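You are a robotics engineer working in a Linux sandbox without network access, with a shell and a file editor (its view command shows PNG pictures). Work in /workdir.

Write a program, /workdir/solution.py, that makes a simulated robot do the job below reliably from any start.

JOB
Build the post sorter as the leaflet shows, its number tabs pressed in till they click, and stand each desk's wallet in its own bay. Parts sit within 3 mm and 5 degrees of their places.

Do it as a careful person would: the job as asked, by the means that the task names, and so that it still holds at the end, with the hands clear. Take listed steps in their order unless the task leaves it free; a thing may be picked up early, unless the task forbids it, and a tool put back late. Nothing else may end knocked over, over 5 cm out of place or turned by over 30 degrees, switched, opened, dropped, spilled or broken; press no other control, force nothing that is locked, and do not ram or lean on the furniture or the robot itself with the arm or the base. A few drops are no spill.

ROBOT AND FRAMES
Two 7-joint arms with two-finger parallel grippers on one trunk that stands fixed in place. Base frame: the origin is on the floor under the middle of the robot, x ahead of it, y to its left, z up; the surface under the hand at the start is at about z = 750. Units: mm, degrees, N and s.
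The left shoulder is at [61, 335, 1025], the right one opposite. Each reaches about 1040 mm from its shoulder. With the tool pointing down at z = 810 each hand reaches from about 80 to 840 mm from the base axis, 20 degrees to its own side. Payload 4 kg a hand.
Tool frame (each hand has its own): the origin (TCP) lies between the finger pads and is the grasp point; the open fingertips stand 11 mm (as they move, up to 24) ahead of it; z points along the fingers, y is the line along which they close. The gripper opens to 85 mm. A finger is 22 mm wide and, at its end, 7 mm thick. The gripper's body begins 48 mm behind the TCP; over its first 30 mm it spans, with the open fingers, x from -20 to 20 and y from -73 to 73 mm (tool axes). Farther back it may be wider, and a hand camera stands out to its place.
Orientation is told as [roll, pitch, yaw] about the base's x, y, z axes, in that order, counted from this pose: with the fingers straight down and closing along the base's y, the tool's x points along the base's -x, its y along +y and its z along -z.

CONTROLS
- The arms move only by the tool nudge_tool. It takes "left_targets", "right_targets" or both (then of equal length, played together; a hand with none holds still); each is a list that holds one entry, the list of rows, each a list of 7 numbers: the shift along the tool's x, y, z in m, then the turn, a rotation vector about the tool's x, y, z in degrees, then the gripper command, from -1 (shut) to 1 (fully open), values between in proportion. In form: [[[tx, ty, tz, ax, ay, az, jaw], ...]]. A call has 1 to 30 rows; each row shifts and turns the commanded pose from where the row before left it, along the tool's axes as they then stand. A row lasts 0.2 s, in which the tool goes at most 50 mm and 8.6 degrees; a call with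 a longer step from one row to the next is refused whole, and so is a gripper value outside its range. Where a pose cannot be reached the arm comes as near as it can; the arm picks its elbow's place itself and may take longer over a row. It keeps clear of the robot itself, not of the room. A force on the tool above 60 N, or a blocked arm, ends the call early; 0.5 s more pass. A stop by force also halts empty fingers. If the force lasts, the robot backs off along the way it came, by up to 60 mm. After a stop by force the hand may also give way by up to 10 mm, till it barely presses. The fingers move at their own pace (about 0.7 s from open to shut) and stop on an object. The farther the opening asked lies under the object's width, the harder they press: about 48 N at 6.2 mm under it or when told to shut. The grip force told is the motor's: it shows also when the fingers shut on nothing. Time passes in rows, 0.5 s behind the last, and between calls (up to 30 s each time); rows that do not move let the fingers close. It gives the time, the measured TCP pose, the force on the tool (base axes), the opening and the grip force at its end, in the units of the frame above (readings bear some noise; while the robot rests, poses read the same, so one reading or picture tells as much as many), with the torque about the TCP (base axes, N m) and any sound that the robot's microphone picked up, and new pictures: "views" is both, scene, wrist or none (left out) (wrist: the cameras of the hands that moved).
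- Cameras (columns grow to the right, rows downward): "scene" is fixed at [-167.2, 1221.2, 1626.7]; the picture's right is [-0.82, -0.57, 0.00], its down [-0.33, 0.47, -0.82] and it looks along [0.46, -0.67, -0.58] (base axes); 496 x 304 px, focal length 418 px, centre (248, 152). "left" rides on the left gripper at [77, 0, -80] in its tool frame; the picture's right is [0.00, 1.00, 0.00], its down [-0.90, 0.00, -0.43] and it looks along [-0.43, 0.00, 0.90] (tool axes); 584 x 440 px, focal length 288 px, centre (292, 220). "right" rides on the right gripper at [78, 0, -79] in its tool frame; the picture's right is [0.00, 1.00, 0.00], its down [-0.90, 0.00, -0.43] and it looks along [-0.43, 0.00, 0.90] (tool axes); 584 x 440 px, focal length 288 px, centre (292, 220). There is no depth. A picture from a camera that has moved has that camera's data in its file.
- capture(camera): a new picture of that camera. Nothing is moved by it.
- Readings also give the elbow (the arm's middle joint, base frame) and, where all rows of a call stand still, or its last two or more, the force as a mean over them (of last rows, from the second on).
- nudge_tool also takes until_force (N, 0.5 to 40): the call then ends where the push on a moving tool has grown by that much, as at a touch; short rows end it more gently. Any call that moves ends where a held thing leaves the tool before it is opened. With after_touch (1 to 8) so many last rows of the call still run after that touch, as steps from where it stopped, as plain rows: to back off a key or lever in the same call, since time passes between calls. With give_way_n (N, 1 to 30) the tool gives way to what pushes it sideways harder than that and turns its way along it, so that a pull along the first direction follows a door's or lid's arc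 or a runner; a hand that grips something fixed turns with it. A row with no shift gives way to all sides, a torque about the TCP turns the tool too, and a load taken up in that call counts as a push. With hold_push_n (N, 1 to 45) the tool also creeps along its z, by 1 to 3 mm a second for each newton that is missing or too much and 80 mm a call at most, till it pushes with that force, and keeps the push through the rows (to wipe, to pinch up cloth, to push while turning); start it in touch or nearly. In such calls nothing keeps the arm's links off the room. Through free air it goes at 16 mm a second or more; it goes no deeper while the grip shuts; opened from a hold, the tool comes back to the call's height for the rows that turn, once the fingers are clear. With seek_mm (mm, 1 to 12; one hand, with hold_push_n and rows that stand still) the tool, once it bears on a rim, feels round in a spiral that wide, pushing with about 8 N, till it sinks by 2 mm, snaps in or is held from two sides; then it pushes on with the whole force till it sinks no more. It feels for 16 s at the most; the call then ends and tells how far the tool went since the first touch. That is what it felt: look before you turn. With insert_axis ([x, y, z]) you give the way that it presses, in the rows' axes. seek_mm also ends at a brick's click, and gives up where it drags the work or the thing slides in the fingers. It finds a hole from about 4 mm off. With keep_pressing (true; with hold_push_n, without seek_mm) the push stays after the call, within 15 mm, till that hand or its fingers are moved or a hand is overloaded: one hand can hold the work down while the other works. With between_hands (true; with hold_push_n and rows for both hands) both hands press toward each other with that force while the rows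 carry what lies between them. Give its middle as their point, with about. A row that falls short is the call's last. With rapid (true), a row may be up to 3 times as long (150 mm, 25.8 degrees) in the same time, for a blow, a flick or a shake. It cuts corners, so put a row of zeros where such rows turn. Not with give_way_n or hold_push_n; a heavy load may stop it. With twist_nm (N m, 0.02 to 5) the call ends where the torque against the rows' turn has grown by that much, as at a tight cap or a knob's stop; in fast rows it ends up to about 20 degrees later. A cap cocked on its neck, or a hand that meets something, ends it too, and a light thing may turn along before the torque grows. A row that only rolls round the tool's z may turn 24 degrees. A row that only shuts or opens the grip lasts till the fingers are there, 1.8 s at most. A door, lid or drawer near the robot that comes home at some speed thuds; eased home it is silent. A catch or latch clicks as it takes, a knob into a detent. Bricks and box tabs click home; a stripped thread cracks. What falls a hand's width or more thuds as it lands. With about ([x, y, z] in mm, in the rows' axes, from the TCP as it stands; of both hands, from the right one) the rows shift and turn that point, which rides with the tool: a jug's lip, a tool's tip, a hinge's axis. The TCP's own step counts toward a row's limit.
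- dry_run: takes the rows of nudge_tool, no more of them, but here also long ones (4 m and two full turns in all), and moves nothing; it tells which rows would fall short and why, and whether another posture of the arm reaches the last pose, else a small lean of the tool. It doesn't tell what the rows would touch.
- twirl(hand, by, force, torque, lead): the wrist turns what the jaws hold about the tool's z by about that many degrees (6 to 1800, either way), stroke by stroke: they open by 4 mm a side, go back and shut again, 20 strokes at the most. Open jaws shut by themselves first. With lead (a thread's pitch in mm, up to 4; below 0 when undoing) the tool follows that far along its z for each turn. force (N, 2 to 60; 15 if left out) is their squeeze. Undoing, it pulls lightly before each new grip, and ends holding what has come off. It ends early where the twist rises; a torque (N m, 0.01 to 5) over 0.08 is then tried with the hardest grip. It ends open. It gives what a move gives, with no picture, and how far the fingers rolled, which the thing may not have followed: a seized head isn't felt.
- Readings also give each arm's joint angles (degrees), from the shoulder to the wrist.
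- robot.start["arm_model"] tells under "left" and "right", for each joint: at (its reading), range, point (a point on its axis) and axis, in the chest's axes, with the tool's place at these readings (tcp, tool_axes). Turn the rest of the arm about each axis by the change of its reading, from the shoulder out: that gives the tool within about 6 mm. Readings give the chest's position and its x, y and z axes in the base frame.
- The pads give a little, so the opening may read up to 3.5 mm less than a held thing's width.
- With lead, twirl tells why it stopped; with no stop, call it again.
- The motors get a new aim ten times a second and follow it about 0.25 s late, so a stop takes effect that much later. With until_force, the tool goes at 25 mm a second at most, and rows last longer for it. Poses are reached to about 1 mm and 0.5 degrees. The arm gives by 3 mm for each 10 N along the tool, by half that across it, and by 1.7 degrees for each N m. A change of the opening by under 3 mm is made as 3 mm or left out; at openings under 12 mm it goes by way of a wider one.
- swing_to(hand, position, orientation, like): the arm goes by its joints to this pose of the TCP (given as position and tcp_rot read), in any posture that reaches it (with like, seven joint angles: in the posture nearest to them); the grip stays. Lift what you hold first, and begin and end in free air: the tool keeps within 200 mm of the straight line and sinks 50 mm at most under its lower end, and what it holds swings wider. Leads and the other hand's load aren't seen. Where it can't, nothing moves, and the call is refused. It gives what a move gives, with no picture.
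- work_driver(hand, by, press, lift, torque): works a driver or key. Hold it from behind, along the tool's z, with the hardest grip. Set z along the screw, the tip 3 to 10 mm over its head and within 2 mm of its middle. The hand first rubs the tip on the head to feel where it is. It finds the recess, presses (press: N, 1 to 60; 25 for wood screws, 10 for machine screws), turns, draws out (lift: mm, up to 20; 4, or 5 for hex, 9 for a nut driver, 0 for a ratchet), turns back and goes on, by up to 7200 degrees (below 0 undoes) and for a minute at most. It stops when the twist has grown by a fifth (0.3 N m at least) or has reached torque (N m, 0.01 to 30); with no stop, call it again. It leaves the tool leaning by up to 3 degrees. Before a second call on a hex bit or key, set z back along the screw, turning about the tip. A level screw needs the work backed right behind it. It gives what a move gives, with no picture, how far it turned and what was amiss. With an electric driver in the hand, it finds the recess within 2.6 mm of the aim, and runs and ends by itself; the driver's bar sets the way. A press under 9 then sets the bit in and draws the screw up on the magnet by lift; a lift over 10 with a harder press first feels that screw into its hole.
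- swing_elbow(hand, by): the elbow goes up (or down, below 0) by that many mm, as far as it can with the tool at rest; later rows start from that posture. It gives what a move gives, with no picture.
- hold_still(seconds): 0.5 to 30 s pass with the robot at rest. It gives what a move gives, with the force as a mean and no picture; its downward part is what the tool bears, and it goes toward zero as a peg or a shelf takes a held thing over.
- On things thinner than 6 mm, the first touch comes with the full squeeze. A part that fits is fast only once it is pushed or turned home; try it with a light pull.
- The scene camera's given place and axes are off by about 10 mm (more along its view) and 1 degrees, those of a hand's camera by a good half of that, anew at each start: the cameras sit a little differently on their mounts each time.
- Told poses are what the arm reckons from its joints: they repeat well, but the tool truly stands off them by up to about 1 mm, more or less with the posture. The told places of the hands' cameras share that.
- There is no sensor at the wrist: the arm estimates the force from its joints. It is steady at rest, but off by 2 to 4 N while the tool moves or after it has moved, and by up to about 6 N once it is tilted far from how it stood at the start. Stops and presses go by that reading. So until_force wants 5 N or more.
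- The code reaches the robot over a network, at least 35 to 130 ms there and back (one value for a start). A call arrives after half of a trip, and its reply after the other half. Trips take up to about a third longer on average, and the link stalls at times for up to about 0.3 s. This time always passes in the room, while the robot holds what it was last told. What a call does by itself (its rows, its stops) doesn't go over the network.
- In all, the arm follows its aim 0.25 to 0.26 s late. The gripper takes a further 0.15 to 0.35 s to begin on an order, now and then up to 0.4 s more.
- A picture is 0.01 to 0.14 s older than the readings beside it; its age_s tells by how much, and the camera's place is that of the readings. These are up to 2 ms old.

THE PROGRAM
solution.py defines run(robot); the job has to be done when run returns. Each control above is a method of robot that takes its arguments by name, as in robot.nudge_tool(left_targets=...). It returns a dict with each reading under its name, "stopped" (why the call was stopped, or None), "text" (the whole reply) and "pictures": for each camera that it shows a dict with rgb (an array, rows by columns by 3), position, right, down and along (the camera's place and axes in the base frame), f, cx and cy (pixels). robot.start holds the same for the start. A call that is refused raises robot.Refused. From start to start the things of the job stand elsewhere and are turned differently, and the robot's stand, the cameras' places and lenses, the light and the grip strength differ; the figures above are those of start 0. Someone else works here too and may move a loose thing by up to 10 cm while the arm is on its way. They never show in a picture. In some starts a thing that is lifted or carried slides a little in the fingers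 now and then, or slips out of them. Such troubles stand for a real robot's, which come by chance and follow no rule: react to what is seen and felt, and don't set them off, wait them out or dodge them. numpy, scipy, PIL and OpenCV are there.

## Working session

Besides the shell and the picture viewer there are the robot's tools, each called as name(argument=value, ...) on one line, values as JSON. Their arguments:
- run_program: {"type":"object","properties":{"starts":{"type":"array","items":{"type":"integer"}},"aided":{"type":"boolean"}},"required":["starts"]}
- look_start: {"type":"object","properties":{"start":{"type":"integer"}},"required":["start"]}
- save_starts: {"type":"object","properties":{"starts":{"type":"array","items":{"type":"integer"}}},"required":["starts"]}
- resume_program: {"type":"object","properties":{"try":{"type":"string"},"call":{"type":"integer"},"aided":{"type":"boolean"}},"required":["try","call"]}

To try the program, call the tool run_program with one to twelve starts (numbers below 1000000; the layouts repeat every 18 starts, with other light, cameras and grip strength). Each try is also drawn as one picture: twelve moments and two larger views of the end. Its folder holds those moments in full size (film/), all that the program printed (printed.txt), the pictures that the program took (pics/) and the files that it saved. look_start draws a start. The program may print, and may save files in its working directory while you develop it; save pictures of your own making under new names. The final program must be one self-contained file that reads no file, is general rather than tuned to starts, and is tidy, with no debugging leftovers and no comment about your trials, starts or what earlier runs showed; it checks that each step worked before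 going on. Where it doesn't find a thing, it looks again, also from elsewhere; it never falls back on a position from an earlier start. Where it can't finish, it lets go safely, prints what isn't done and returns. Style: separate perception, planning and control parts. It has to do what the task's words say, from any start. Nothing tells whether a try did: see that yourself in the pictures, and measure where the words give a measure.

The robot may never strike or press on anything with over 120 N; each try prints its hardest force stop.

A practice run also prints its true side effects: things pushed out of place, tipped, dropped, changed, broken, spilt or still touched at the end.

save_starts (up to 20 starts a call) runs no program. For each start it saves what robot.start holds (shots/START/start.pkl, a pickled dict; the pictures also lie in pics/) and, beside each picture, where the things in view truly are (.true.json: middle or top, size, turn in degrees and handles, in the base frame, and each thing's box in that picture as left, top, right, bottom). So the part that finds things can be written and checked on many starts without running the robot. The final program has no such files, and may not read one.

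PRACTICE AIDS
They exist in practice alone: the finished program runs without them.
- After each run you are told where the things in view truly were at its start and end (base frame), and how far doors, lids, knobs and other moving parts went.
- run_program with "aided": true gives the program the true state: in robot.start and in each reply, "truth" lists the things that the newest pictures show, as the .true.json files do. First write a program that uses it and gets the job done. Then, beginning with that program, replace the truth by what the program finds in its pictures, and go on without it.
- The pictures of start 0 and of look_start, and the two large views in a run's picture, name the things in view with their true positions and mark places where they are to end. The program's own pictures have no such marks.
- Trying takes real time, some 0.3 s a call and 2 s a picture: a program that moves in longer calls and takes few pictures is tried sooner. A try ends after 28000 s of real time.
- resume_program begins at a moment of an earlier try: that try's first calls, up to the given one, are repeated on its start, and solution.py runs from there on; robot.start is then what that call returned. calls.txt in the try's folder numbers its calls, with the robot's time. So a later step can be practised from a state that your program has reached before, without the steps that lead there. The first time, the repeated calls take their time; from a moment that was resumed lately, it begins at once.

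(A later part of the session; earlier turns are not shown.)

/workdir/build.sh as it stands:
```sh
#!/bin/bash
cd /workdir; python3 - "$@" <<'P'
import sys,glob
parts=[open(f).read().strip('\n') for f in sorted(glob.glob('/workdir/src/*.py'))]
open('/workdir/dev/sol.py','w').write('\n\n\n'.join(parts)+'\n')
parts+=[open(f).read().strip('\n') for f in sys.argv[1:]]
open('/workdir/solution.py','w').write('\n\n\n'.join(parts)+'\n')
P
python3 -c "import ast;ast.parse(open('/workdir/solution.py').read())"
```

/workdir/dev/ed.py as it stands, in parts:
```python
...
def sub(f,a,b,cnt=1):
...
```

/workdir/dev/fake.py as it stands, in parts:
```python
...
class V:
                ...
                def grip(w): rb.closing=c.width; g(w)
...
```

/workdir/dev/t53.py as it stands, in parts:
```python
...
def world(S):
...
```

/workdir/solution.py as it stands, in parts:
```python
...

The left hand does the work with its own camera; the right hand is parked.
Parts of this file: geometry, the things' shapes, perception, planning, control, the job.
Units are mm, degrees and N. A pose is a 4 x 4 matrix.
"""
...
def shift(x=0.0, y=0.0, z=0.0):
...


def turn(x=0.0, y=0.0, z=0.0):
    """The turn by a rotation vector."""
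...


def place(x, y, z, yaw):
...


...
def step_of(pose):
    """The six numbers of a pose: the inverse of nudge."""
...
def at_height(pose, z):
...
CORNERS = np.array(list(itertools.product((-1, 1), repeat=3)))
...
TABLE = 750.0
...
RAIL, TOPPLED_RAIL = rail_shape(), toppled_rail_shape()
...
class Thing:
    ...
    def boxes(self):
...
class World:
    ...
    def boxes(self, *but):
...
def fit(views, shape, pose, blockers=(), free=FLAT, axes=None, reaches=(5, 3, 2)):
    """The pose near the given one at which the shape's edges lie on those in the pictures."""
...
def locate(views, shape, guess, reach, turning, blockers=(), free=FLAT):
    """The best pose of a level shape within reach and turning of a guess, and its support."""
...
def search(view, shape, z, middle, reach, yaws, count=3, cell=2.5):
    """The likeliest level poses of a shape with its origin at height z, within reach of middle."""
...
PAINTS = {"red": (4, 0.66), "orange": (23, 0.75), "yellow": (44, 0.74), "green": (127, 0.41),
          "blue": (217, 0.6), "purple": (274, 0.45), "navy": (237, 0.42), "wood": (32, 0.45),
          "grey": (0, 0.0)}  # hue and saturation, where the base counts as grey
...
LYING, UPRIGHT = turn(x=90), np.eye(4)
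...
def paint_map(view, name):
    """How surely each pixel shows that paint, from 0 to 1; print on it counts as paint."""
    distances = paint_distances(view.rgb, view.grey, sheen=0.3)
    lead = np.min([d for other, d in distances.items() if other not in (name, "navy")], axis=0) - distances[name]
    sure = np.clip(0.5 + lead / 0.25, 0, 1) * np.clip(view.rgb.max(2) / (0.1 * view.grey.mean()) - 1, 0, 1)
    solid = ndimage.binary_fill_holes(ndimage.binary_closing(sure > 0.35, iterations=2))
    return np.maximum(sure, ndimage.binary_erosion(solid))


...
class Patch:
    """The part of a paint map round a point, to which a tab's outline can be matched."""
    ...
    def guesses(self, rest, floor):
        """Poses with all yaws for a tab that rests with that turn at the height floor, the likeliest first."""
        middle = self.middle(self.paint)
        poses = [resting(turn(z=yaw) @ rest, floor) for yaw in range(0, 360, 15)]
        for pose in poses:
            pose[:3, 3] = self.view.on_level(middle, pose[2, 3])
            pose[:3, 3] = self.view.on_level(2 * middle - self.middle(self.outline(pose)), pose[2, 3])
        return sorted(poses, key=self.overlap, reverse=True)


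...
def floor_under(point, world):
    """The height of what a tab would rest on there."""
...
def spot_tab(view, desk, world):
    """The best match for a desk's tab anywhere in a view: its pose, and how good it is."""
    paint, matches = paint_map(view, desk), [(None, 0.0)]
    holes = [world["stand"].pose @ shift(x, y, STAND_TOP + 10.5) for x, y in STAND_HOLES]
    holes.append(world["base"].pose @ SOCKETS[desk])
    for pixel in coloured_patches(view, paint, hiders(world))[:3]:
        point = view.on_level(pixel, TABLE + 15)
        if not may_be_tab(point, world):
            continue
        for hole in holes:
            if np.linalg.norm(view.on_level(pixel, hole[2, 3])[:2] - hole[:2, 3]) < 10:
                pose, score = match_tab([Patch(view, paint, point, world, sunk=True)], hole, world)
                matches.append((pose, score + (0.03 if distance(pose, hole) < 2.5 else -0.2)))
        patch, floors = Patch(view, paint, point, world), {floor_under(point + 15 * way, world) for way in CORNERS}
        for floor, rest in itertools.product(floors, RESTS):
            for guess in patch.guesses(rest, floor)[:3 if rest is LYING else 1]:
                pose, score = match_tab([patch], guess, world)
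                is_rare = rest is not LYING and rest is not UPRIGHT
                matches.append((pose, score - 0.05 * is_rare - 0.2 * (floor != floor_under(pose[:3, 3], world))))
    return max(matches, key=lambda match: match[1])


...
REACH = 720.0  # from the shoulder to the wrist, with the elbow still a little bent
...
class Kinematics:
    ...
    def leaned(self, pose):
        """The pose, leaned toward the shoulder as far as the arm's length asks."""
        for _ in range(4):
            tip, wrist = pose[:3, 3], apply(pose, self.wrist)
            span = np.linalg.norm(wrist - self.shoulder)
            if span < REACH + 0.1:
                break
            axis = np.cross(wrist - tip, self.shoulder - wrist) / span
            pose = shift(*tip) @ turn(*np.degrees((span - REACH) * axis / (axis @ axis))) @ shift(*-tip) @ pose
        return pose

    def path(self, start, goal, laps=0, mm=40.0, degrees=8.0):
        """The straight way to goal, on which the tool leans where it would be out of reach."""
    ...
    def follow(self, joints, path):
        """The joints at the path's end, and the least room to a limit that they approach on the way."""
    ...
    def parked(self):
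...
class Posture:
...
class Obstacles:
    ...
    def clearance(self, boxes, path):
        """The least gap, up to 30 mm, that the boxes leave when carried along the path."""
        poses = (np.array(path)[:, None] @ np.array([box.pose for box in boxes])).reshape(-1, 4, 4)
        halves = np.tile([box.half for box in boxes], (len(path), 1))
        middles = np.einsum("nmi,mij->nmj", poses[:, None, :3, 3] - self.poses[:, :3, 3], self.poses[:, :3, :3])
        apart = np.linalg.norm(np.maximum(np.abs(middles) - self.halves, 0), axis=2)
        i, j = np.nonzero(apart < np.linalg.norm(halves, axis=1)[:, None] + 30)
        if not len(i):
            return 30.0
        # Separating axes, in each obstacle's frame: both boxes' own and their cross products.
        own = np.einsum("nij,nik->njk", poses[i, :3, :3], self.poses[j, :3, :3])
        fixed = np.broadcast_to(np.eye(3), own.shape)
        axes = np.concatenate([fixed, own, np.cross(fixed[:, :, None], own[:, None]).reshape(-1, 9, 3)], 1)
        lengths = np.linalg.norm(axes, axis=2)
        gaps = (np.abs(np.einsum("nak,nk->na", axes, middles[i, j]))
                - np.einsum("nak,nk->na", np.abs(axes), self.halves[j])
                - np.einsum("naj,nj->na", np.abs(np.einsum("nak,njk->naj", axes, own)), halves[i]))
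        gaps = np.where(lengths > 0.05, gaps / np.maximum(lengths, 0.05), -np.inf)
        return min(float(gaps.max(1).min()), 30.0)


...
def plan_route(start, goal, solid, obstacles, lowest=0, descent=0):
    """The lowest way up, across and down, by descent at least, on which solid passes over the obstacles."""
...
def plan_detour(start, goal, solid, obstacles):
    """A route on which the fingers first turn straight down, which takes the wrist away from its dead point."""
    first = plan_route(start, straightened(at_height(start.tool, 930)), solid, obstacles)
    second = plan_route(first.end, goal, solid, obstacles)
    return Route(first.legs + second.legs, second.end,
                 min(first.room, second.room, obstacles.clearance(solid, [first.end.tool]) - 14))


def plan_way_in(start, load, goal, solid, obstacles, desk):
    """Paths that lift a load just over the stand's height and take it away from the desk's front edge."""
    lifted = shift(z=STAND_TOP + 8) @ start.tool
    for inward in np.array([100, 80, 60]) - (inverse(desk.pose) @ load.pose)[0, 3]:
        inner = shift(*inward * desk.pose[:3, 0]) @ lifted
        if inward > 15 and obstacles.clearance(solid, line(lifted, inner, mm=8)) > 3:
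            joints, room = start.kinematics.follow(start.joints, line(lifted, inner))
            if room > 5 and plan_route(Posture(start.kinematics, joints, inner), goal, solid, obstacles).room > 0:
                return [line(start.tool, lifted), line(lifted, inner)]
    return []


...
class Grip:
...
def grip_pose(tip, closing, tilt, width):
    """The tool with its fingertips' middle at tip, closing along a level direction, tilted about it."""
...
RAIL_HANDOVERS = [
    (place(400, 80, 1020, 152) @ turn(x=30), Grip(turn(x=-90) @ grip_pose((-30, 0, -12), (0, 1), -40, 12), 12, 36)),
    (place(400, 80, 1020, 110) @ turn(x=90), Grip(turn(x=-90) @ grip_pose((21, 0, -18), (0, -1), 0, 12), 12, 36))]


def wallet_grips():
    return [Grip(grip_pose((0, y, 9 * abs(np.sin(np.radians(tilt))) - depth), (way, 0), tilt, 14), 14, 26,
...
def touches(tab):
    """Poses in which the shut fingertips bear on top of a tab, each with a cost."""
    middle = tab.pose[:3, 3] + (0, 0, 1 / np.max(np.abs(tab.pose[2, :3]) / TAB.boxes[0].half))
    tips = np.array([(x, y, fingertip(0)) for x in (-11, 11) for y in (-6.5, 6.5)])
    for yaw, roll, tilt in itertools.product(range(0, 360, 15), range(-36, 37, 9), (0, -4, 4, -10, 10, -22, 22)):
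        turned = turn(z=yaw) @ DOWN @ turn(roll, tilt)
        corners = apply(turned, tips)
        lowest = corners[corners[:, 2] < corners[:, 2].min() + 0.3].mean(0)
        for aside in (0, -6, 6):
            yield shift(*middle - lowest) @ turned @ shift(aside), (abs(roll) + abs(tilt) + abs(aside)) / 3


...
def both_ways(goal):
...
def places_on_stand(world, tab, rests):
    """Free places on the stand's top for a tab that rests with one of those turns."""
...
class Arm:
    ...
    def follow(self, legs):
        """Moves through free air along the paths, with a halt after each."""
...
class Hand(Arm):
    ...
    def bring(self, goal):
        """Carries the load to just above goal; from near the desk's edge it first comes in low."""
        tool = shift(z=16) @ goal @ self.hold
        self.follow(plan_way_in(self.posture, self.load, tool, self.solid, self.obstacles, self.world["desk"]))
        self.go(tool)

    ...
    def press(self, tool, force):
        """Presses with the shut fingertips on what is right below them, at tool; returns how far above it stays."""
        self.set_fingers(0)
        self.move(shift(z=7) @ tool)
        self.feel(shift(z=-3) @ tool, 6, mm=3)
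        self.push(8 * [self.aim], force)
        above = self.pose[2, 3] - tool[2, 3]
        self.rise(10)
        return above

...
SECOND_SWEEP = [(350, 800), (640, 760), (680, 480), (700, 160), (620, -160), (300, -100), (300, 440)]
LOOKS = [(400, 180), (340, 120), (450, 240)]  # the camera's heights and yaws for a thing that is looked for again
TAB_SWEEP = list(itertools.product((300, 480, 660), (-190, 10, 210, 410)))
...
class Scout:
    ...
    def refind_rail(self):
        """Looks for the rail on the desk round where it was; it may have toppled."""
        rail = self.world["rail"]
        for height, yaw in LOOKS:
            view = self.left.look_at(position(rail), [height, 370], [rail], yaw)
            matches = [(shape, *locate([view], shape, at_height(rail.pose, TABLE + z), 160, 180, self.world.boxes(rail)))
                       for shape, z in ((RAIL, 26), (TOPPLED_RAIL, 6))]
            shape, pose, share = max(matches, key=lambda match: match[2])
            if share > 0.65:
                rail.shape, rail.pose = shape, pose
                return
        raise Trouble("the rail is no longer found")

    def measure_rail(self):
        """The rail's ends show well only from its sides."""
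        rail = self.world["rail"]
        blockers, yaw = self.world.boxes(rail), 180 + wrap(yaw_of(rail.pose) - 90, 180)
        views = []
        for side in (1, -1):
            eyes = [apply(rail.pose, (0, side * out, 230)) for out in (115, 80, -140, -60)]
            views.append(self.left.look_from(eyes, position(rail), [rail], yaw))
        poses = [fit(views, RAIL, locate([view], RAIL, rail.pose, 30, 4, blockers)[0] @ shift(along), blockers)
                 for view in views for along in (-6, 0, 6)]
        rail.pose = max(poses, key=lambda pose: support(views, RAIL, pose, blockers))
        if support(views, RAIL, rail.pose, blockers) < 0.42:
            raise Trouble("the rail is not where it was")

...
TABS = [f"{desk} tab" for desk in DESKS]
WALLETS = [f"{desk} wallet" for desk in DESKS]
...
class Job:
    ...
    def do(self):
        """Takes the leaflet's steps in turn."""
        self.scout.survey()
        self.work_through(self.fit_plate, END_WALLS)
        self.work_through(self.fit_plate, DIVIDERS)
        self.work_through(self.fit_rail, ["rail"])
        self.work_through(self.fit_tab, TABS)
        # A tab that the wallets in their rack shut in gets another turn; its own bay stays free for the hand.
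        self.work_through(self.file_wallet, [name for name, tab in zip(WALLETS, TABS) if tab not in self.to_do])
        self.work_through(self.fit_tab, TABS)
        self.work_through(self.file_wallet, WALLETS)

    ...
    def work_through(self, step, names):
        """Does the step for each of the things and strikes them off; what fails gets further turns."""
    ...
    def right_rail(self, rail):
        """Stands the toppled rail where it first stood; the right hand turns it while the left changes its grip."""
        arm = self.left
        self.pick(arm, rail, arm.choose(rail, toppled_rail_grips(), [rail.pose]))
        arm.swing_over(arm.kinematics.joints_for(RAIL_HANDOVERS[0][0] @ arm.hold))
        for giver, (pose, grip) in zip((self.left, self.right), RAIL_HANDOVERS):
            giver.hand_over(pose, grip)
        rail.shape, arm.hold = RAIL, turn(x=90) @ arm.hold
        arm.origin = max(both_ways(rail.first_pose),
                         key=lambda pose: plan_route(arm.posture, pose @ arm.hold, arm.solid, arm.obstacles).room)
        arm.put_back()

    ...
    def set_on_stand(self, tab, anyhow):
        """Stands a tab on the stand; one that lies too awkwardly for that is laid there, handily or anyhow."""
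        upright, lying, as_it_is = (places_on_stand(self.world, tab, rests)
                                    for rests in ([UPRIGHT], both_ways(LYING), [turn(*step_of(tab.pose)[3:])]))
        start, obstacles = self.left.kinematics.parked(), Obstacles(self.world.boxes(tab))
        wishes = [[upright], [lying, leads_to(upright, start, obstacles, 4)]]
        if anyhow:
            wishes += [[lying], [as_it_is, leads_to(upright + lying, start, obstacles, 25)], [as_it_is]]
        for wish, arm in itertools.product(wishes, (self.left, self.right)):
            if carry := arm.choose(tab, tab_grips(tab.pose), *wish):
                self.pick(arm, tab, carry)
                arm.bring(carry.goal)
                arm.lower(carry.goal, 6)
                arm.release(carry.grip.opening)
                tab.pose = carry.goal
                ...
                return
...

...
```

```bash
cd /workdir && cat dev/wrap.py dev/m1.py ed.py
```

```text
import pickle, copy, time, traceback
np.set_printoptions(suppress=True, linewidth=220, precision=2)
class Counting:
    n = 0; limit = 1700
    def __init__(s, robot): s.robot = robot; s.start = robot.start
    def __getattr__(s, name):
        f = getattr(s.robot, name)
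        if name == 'Refused' or not callable(f): return f
        def g(*a, **k):
            t = time.time(); Counting.n += 1; r = f(*a, **k)
            CALLS.append((Counting.n, name, k, {x: y for x, y in r.items() if x not in ('pictures', 'truth')}))
            if r.get('time', 0) > Counting.limit: raise RuntimeError('dev time limit')
            if r.get('heard'): print(f'  {Counting.n} heard', r['heard'])
            if name == 'capture': Counting.pic = r['pictures'][k['camera']]
            REAL[name] = REAL.get(name, 0) + time.time() - t
            return r
        return g
LOG = []; CALLS = []; REAL = {}; AIMS = []
_look = Hand.look
def _logged(self):
    v = _look(self)
    LOG.append(dict(pic={**Counting.pic, 'rgb': cv2.imencode('.png', Counting.pic['rgb'])[1]}, aim=self.aim, n=Counting.n, side=self.side, tool=v.tool, width=self.width, mount=self.mount, joints=self.joints, load=self.load and self.load.name, grey=self.grey,
                    things={k: (t.pose.copy(), next((n for n, s in globals().items() if s is t.shape), None)) for k, t in self.world.things.items()}))
    return v
Hand.look = _logged
_play = Arm.play
def _played(self, path, **k):
    r = _play(self, path, **k); AIMS.append((Counting.n, self.side, self.aim, self.pose, self.joints, path)); return r
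Arm.play = _played
def r1(a): return np.round(np.array(a, float), 1).tolist()
def trace(cls, name, fmt, before=lambda *a, **k: None):
    f = getattr(cls, name)
    def g(*a, **k):
        b = before(*a, **k); r = f(*a, **k); print(f'  {Counting.n} {name}', fmt(r, b, *a, **k)); return r
    setattr(cls, name, g)
def sound(arm): return arm.reading.get('heard', '')
def dstep(a, b): return r1(step_of(inverse(a) @ b))
def force(arm): return r1(arm._read('wrist_force'))
trace(Hand, 'grasp', lambda r, b, s, th, g: f'{th.name} {s.side} tilt {np.degrees(np.arccos(-s.pose[2,2])):.0f} w {s.width:.1f}/{g.width:.1f} cost {g.cost:.0f} off {dstep(g.tool, s.hold)} t={s.reading["time"]:.0f}')
trace(Hand, 'lower', lambda r, b, s, goal, *a, **k: f'above {r:.1f} err {dstep(goal, s.load.pose)} F {force(s)} {sound(s)}')
trace(Hand, 'press', lambda r, b, s, tool, f: f'{f} above {r:.1f} {s.sounds}')
trace(Hand, 'drag', lambda r, b, s, th, tool, way: f'{th.name} {r1(way[:2,3])} {s.side}')
trace(Scout, 'confirm', lambda r, b, s, v, th: f'{th.name} {r} {dstep(b, th.pose)} sup {support([v], th.shape, th.pose, s.world.boxes(th)):.2f}', lambda s, v, th: th.pose)
trace(Scout, 'confirm_sorter', lambda r, b, s, v: f'{r} {dstep(b, s.world["base"].pose)}', lambda s, v: s.world['base'].pose)
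trace(Hand, 'seek', lambda r, b, s, goal, *a, **k: f'above {r:.1f} err {dstep(goal, s.load.pose)} F {force(s)} {s.sounds} t={s.reading["time"]-b:.1f}', lambda s, *a: s.reading['time'])
trace(Scout, 'refind', lambda r, b, s, th: f'{th.name} {dstep(b, th.pose)}', lambda s, th: th.pose)
trace(Scout, 'refind_tab', lambda r, b, s, th: f'{th.name} at {r1(th.pose[:3,3])} up {np.round(th.pose[2,:3],2)}')
_study = study_tab
def study_tab(views, *a):
    r = _study(views, *a); print(f'  {Counting.n} study {len(views)} views score {r[1]:.2f}'); return r
trace(Scout, 'refind_rail', lambda r, b, s: f'{r1(s.world["rail"].pose[:3,3])}')
trace(Arm, 'swing', lambda r, b, s, j: f'{s.side} {r1(s.joints - j)}')
def state(job):
    return dict(things=[(t.name, next(n for n, s in globals().items() if s is t.shape), t.pose.copy(), t.carrier and t.carrier.name) for t in job.world.things.values()],
        world={k: v for k, v in job.world.__dict__.items() if k != 'things'},
        arms={a.side: {k: copy.deepcopy(v) for k, v in a.__dict__.items() if k in ('aim', 'moves', 'jaw', 'mount', 'grey')} for a in (job.left, job.right)})
def checkpoint(job, tag):
    c = next(c for c in CALLS[::-1] if c[1] != 'capture')
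    pickle.dump((c[0], state(job)), open(f'ck_{tag}.pkl', 'wb')); print(f'== checkpoint {tag} call {c[0]} t={c[3].get("time")}')
def restored(robot, path, S):
    st = pickle.load(open(f'/workdir/shots/{S}/start.pkl', 'rb')); robot.start = {**st, **robot.start}
    Counting.n, d = pickle.load(open(path, 'rb')); job = Job(robot)
    for name, sh, pose, _ in d['things']: job.world.add(name, globals()[sh], pose)
    for name, _, _, c in d['things']: job.world[name].carrier = c and job.world[c]
    job.world.__dict__.update(d['world'])
    for a in (job.left, job.right): a.__dict__.update(d['arms'][a.side])
    return job
def run(robot):
    import sys, builtins
    out = open('trace.txt', 'w', buffering=1); brief = []
    def p(*a):
        builtins.print(*a, file=out)
        if not str(a[0]).startswith(('  ', '==')): brief.append(' '.join(map(str, a)))
    globals()['print'] = p
    t0 = time.time()
    try: main(Counting(robot))
    except Exception: print(traceback.format_exc()[-500:])
    pickle.dump((LOG[:70], CALLS), open('log.pkl', 'wb')); [pickle.dump(LOG[k:k + 70], open(f'log{k // 70}.pkl', 'wb')) for k in range(70, len(LOG), 70)]; pickle.dump(AIMS, open('aims.pkl', 'wb')); builtins.print('\n'.join(brief)[-700:]); builtins.print('real', round(time.time() - t0), 'calls', Counting.n, {k: round(v) for k, v in REAL.items()})
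def resumed(robot, pattern):
    import glob, re
    def miss(f):
        a = pickle.load(open(f, 'rb'))[1]['arms']
        return sum(np.linalg.norm(a[h]['aim'][:3, 3] - robot.start[h + '_position']) for h in a)
    f = min(glob.glob('/workdir/runs/' + pattern), key=miss); print('==', f, miss(f))
    return restored(robot, f, int(re.search(r'start(\d+)', f)[1]) % 18)
def staged(job):
    wt = job.work_through; k = [0]
    def g(step, names):
        if not k[0]: checkpoint(job, 'survey')
        wt(step, names); checkpoint(job, f's{k[0]}'); k[0] += 1
    job.work_through = g
def main(robot):
    Counting.limit = 2400
    job = Job(robot); staged(job); job.do(); job.finish()
import glob
def _f(f): return '/workdir/'+f if '.' in f else glob.glob(f'/workdir/src/{f}*')[0]
def sub(f,a,b,cnt=1):
    f=_f(f); s=open(f).read(); assert a in s,(f,a); open(f,'w').write(s.replace(a,b,cnt))
def cut(f,a,b,new=''):
    f=_f(f); s=open(f).read(); i=s.index(a); j=s.index(b,i) if b else len(s); open(f,'w').write(s[:i]+new+s[j:])
```

```bash
cd /workdir && ./build.sh && awk 'length>110 {print FILENAME": "FNR": "length}' src/*.py; python3 - <<'P'
import ast,re,collections
s=open('/workdir/solution.py').read()
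t=ast.parse(s)
names=collections.Counter(re.findall(r'[A-Za-z_][A-Za-z_0-9]*', re.sub(r'#.*','',re.sub(r'""".*?"""','',s,flags=re.S))))
for n in ast.walk(t):
    if isinstance(n,(ast.FunctionDef,ast.ClassDef)) and names[n.name]<2: print('unused',n.name)
    if isinstance(n,ast.Name) and isinstance(n.ctx,ast.Store) and names[n.id]<2: print('unused var',n.id)
    if isinstance(n,ast.Attribute) and isinstance(n.ctx,ast.Store) and names[n.attr]<2: print('unused attr',n.attr)
    if isinstance(n,ast.Import):
        for a in n.names:
            if not re.search(r'\b'+(a.asname or a.name)+r'\.[a-zA-Z]',re.sub(r'\.copy\(','',s)): print('unused import',a.name)
    if isinstance(n,ast.FunctionDef):
        used={x.id for x in ast.walk(n) if isinstance(x,ast.Name) and isinstance(x.ctx,ast.Load)}
        for a in n.args.args:
            if a.arg not in used and a.arg!='self': print('unused arg',n.name,a.arg)
        for x in ast.walk(n):
            if isinstance(x,ast.Name) and isinstance(x.ctx,ast.Store) and x.id not in used and x.id!='_': print('unused local',n.name,x.id)
P
wc solution.py; df -h /workdir | tail -1; ls runs | wc -l
```

```text
src/22_tabs.py: 34: 113
src/22_tabs.py: 93: 111
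src/22_tabs.py: 148: 115
src/22_tabs.py: 153: 113
src/30_kinematics.py: 56: 111
src/32_planning.py: 29: 112
src/32_planning.py: 78: 112
src/32_planning.py: 92: 114
src/32_planning.py: 180: 116
src/32_planning.py: 181: 114
src/32_planning.py: 227: 113
src/40_control.py: 295: 111
src/40_control.py: 324: 116
src/45_scout.py: 7: 114
src/45_scout.py: 197: 121
src/45_scout.py: 213: 111
src/50_job.py: 45: 112
src/50_job.py: 164: 116
src/50_job.py: 172: 114
src/50_job.py: 214: 111
src/50_job.py: 216: 111
unused import copy
unused __post_init__
unused __getitem__
  2162  12223 101517 solution.py
/dev/vda        252G  5.6G   76G   7% /
84
```

```bash
cd /workdir && cp -r src src_029pre && cat > /tmp/e7.py <<'P'
from ed import *
sub('00','''The left hand does the work with its own camera; the right hand is parked.
Parts of this file: geometry, the things' shapes, perception, planning, control, the job.
''','''The things are found by matching their shapes to pictures from the hands' cameras. The left hand does
most of the work; the right one fetches tabs that lie far to its side and helps to right a toppled rail.
Parts of this file: geometry, the things' shapes, perception, planning, control, looking, the job.
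''')
sub('00','import copy\n','')
sub('22','''    lead = np.min([d for other, d in distances.items() if other not in (name, "navy")], axis=0) - distances[name]
''','''    rivals = [distances[other] for other in PAINTS if other not in (name, "navy")]
    lead = np.min(rivals, axis=0) - distances[name]
''')
sub('22','''"""Poses with all yaws for a tab that rests with that turn at the height floor, the likeliest first."""''','''"""Poses with all yaws for a tab that rests with that turn on floor, the likeliest first."""''')
sub('22','''        patch, floors = Patch(view, paint, point, world), {floor_under(point + 15 * way, world) for way in CORNERS}
''','''        patch = Patch(view, paint, point, world)
        floors = {floor_under(point + 15 * way, world) for way in CORNERS}
''')
sub('22','''                matches.append((pose, score - 0.05 * is_rare - 0.2 * (floor != floor_under(pose[:3, 3], world))))
''','''                is_afloat = floor != floor_under(pose[:3, 3], world)
                matches.append((pose, score - 0.05 * is_rare - 0.2 * is_afloat))
''')
sub('30','''            pose = shift(*tip) @ turn(*np.degrees((span - REACH) * axis / (axis @ axis))) @ shift(*-tip) @ pose
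''','''            lean = turn(*np.degrees((span - REACH) * axis / (axis @ axis)))
            pose = shift(*tip) @ lean @ shift(*-tip) @ pose
''')
sub('32','''        middles = np.einsum("nmi,mij->nmj", poses[:, None, :3, 3] - self.poses[:, :3, 3], self.poses[:, :3, :3])
''','''        offsets = poses[:, None, :3, 3] - self.poses[:, :3, 3]
        middles = np.einsum("nmi,mij->nmj", offsets, self.poses[:, :3, :3])
''')
sub('32','''"""A route on which the fingers first turn straight down, which takes the wrist away from its dead point."""''','''"""A route on which the fingers first turn straight down, away from the wrist's dead point."""''')
sub('32','''            if room > 5 and plan_route(Posture(start.kinematics, joints, inner), goal, solid, obstacles).room > 0:
''','''            there = Posture(start.kinematics, joints, inner)
            if room > 5 and plan_route(there, goal, solid, obstacles).room > 0:
''')
sub('32','''    (place(400, 80, 1020, 152) @ turn(x=30), Grip(turn(x=-90) @ grip_pose((-30, 0, -12), (0, 1), -40, 12), 12, 36)),
    (place(400, 80, 1020, 110) @ turn(x=90), Grip(turn(x=-90) @ grip_pose((21, 0, -18), (0, -1), 0, 12), 12, 36))]
''','''    (place(400, 80, 1020, 152) @ turn(x=30),
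     Grip(turn(x=-90) @ grip_pose((-30, 0, -12), (0, 1), -40, 12), 12, 36)),
    (place(400, 80, 1020, 110) @ turn(x=90),
     Grip(turn(x=-90) @ grip_pose((21, 0, -18), (0, -1), 0, 12), 12, 36))]
''')
sub('32','''    for yaw, roll, tilt in itertools.product(range(0, 360, 15), range(-36, 37, 9), (0, -4, 4, -10, 10, -22, 22)):
''','''    tilts = (0, -4, 4, -10, 10, -22, 22)
    for yaw, roll, tilt in itertools.product(range(0, 360, 15), range(-36, 37, 9), tilts):
''')
sub('40','''        self.follow(plan_way_in(self.posture, self.load, tool, self.solid, self.obstacles, self.world["desk"]))
''','''        desk = self.world["desk"]
        self.follow(plan_way_in(self.posture, self.load, tool, self.solid, self.obstacles, desk))
''')
sub('40','''"""Presses with the shut fingertips on what is right below them, at tool; returns how far above it stays."""''','''"""Presses with the shut fingertips on what lies below at tool; returns how far above they stay."""''')
sub('45','''  # the camera's heights and yaws for a thing that is looked for again''','''  # the camera's heights and yaws for looking again''')
sub('45','''            matches = [(shape, *locate([view], shape, at_height(rail.pose, TABLE + z), 160, 180, self.world.boxes(rail)))
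''','''            matches = [(shape, *locate([view], shape, at_height(rail.pose, TABLE + z), 160, 180, blockers))
''')
sub('45','''        rail = self.world["rail"]
        for height, yaw in LOOKS:''','''        rail = self.world["rail"]
        blockers = self.world.boxes(rail)
        for height, yaw in LOOKS:''')
sub('45','''        poses = [fit(views, RAIL, locate([view], RAIL, rail.pose, 30, 4, blockers)[0] @ shift(along), blockers)
                 for view in views for along in (-6, 0, 6)]
''','''        guesses = [locate([view], RAIL, rail.pose, 30, 4, blockers)[0] for view in views]
        poses = [fit(views, RAIL, guess @ shift(along), blockers)
                 for guess in guesses for along in (-6, 0, 6)]
''')
sub('50','''        self.work_through(self.file_wallet, [name for name, tab in zip(WALLETS, TABS) if tab not in self.to_do])
''','''        labelled = [wallet for wallet, tab in zip(WALLETS, TABS) if tab not in self.to_do]
        self.work_through(self.file_wallet, labelled)
''')
sub('50','''"""Stands the toppled rail where it first stood; the right hand turns it while the left changes its grip."""''','''"""Stands the toppled rail up again; the right hand turns it while the left changes its grip."""''')
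sub('50','''        arm.origin = max(both_ways(rail.first_pose),
                         key=lambda pose: plan_route(arm.posture, pose @ arm.hold, arm.solid, arm.obstacles).room)
''','''        places = both_ways(rail.first_pose)
        rooms = [plan_route(arm.posture, pose @ arm.hold, arm.solid, arm.obstacles).room for pose in places]
        arm.origin = places[np.argmax(rooms)]
''')
sub('50','''"""Stands a tab on the stand; one that lies too awkwardly for that is laid there, handily or anyhow."""
        upright, lying, as_it_is = (places_on_stand(self.world, tab, rests)
                                    for rests in ([UPRIGHT], both_ways(LYING), [turn(*step_of(tab.pose)[3:])]))
''','''"""Stands a tab on the stand; one that lies too awkwardly is laid there, handily or anyhow."""
        kinds = [UPRIGHT], both_ways(LYING), [turn(*step_of(tab.pose)[3:])]
        upright, lying, as_it_is = (places_on_stand(self.world, tab, rests) for rests in kinds)
''')
P
PYTHONPATH=/workdir:$PYTHONPATH python3 /tmp/e7.py && ./build.sh && awk 'length>110 {print FILENAME": "FNR": "length}' src/*.py; python3 -c "
import sys; sys.path.insert(0,'/workdir')
import solution; print('ok')"; grep -n "copy\." solution.py | head
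```

```text
ok
```

```bash
cd /workdir && ./build.sh dev/wrap.py dev/m1.py
```

```text
(no output)
```

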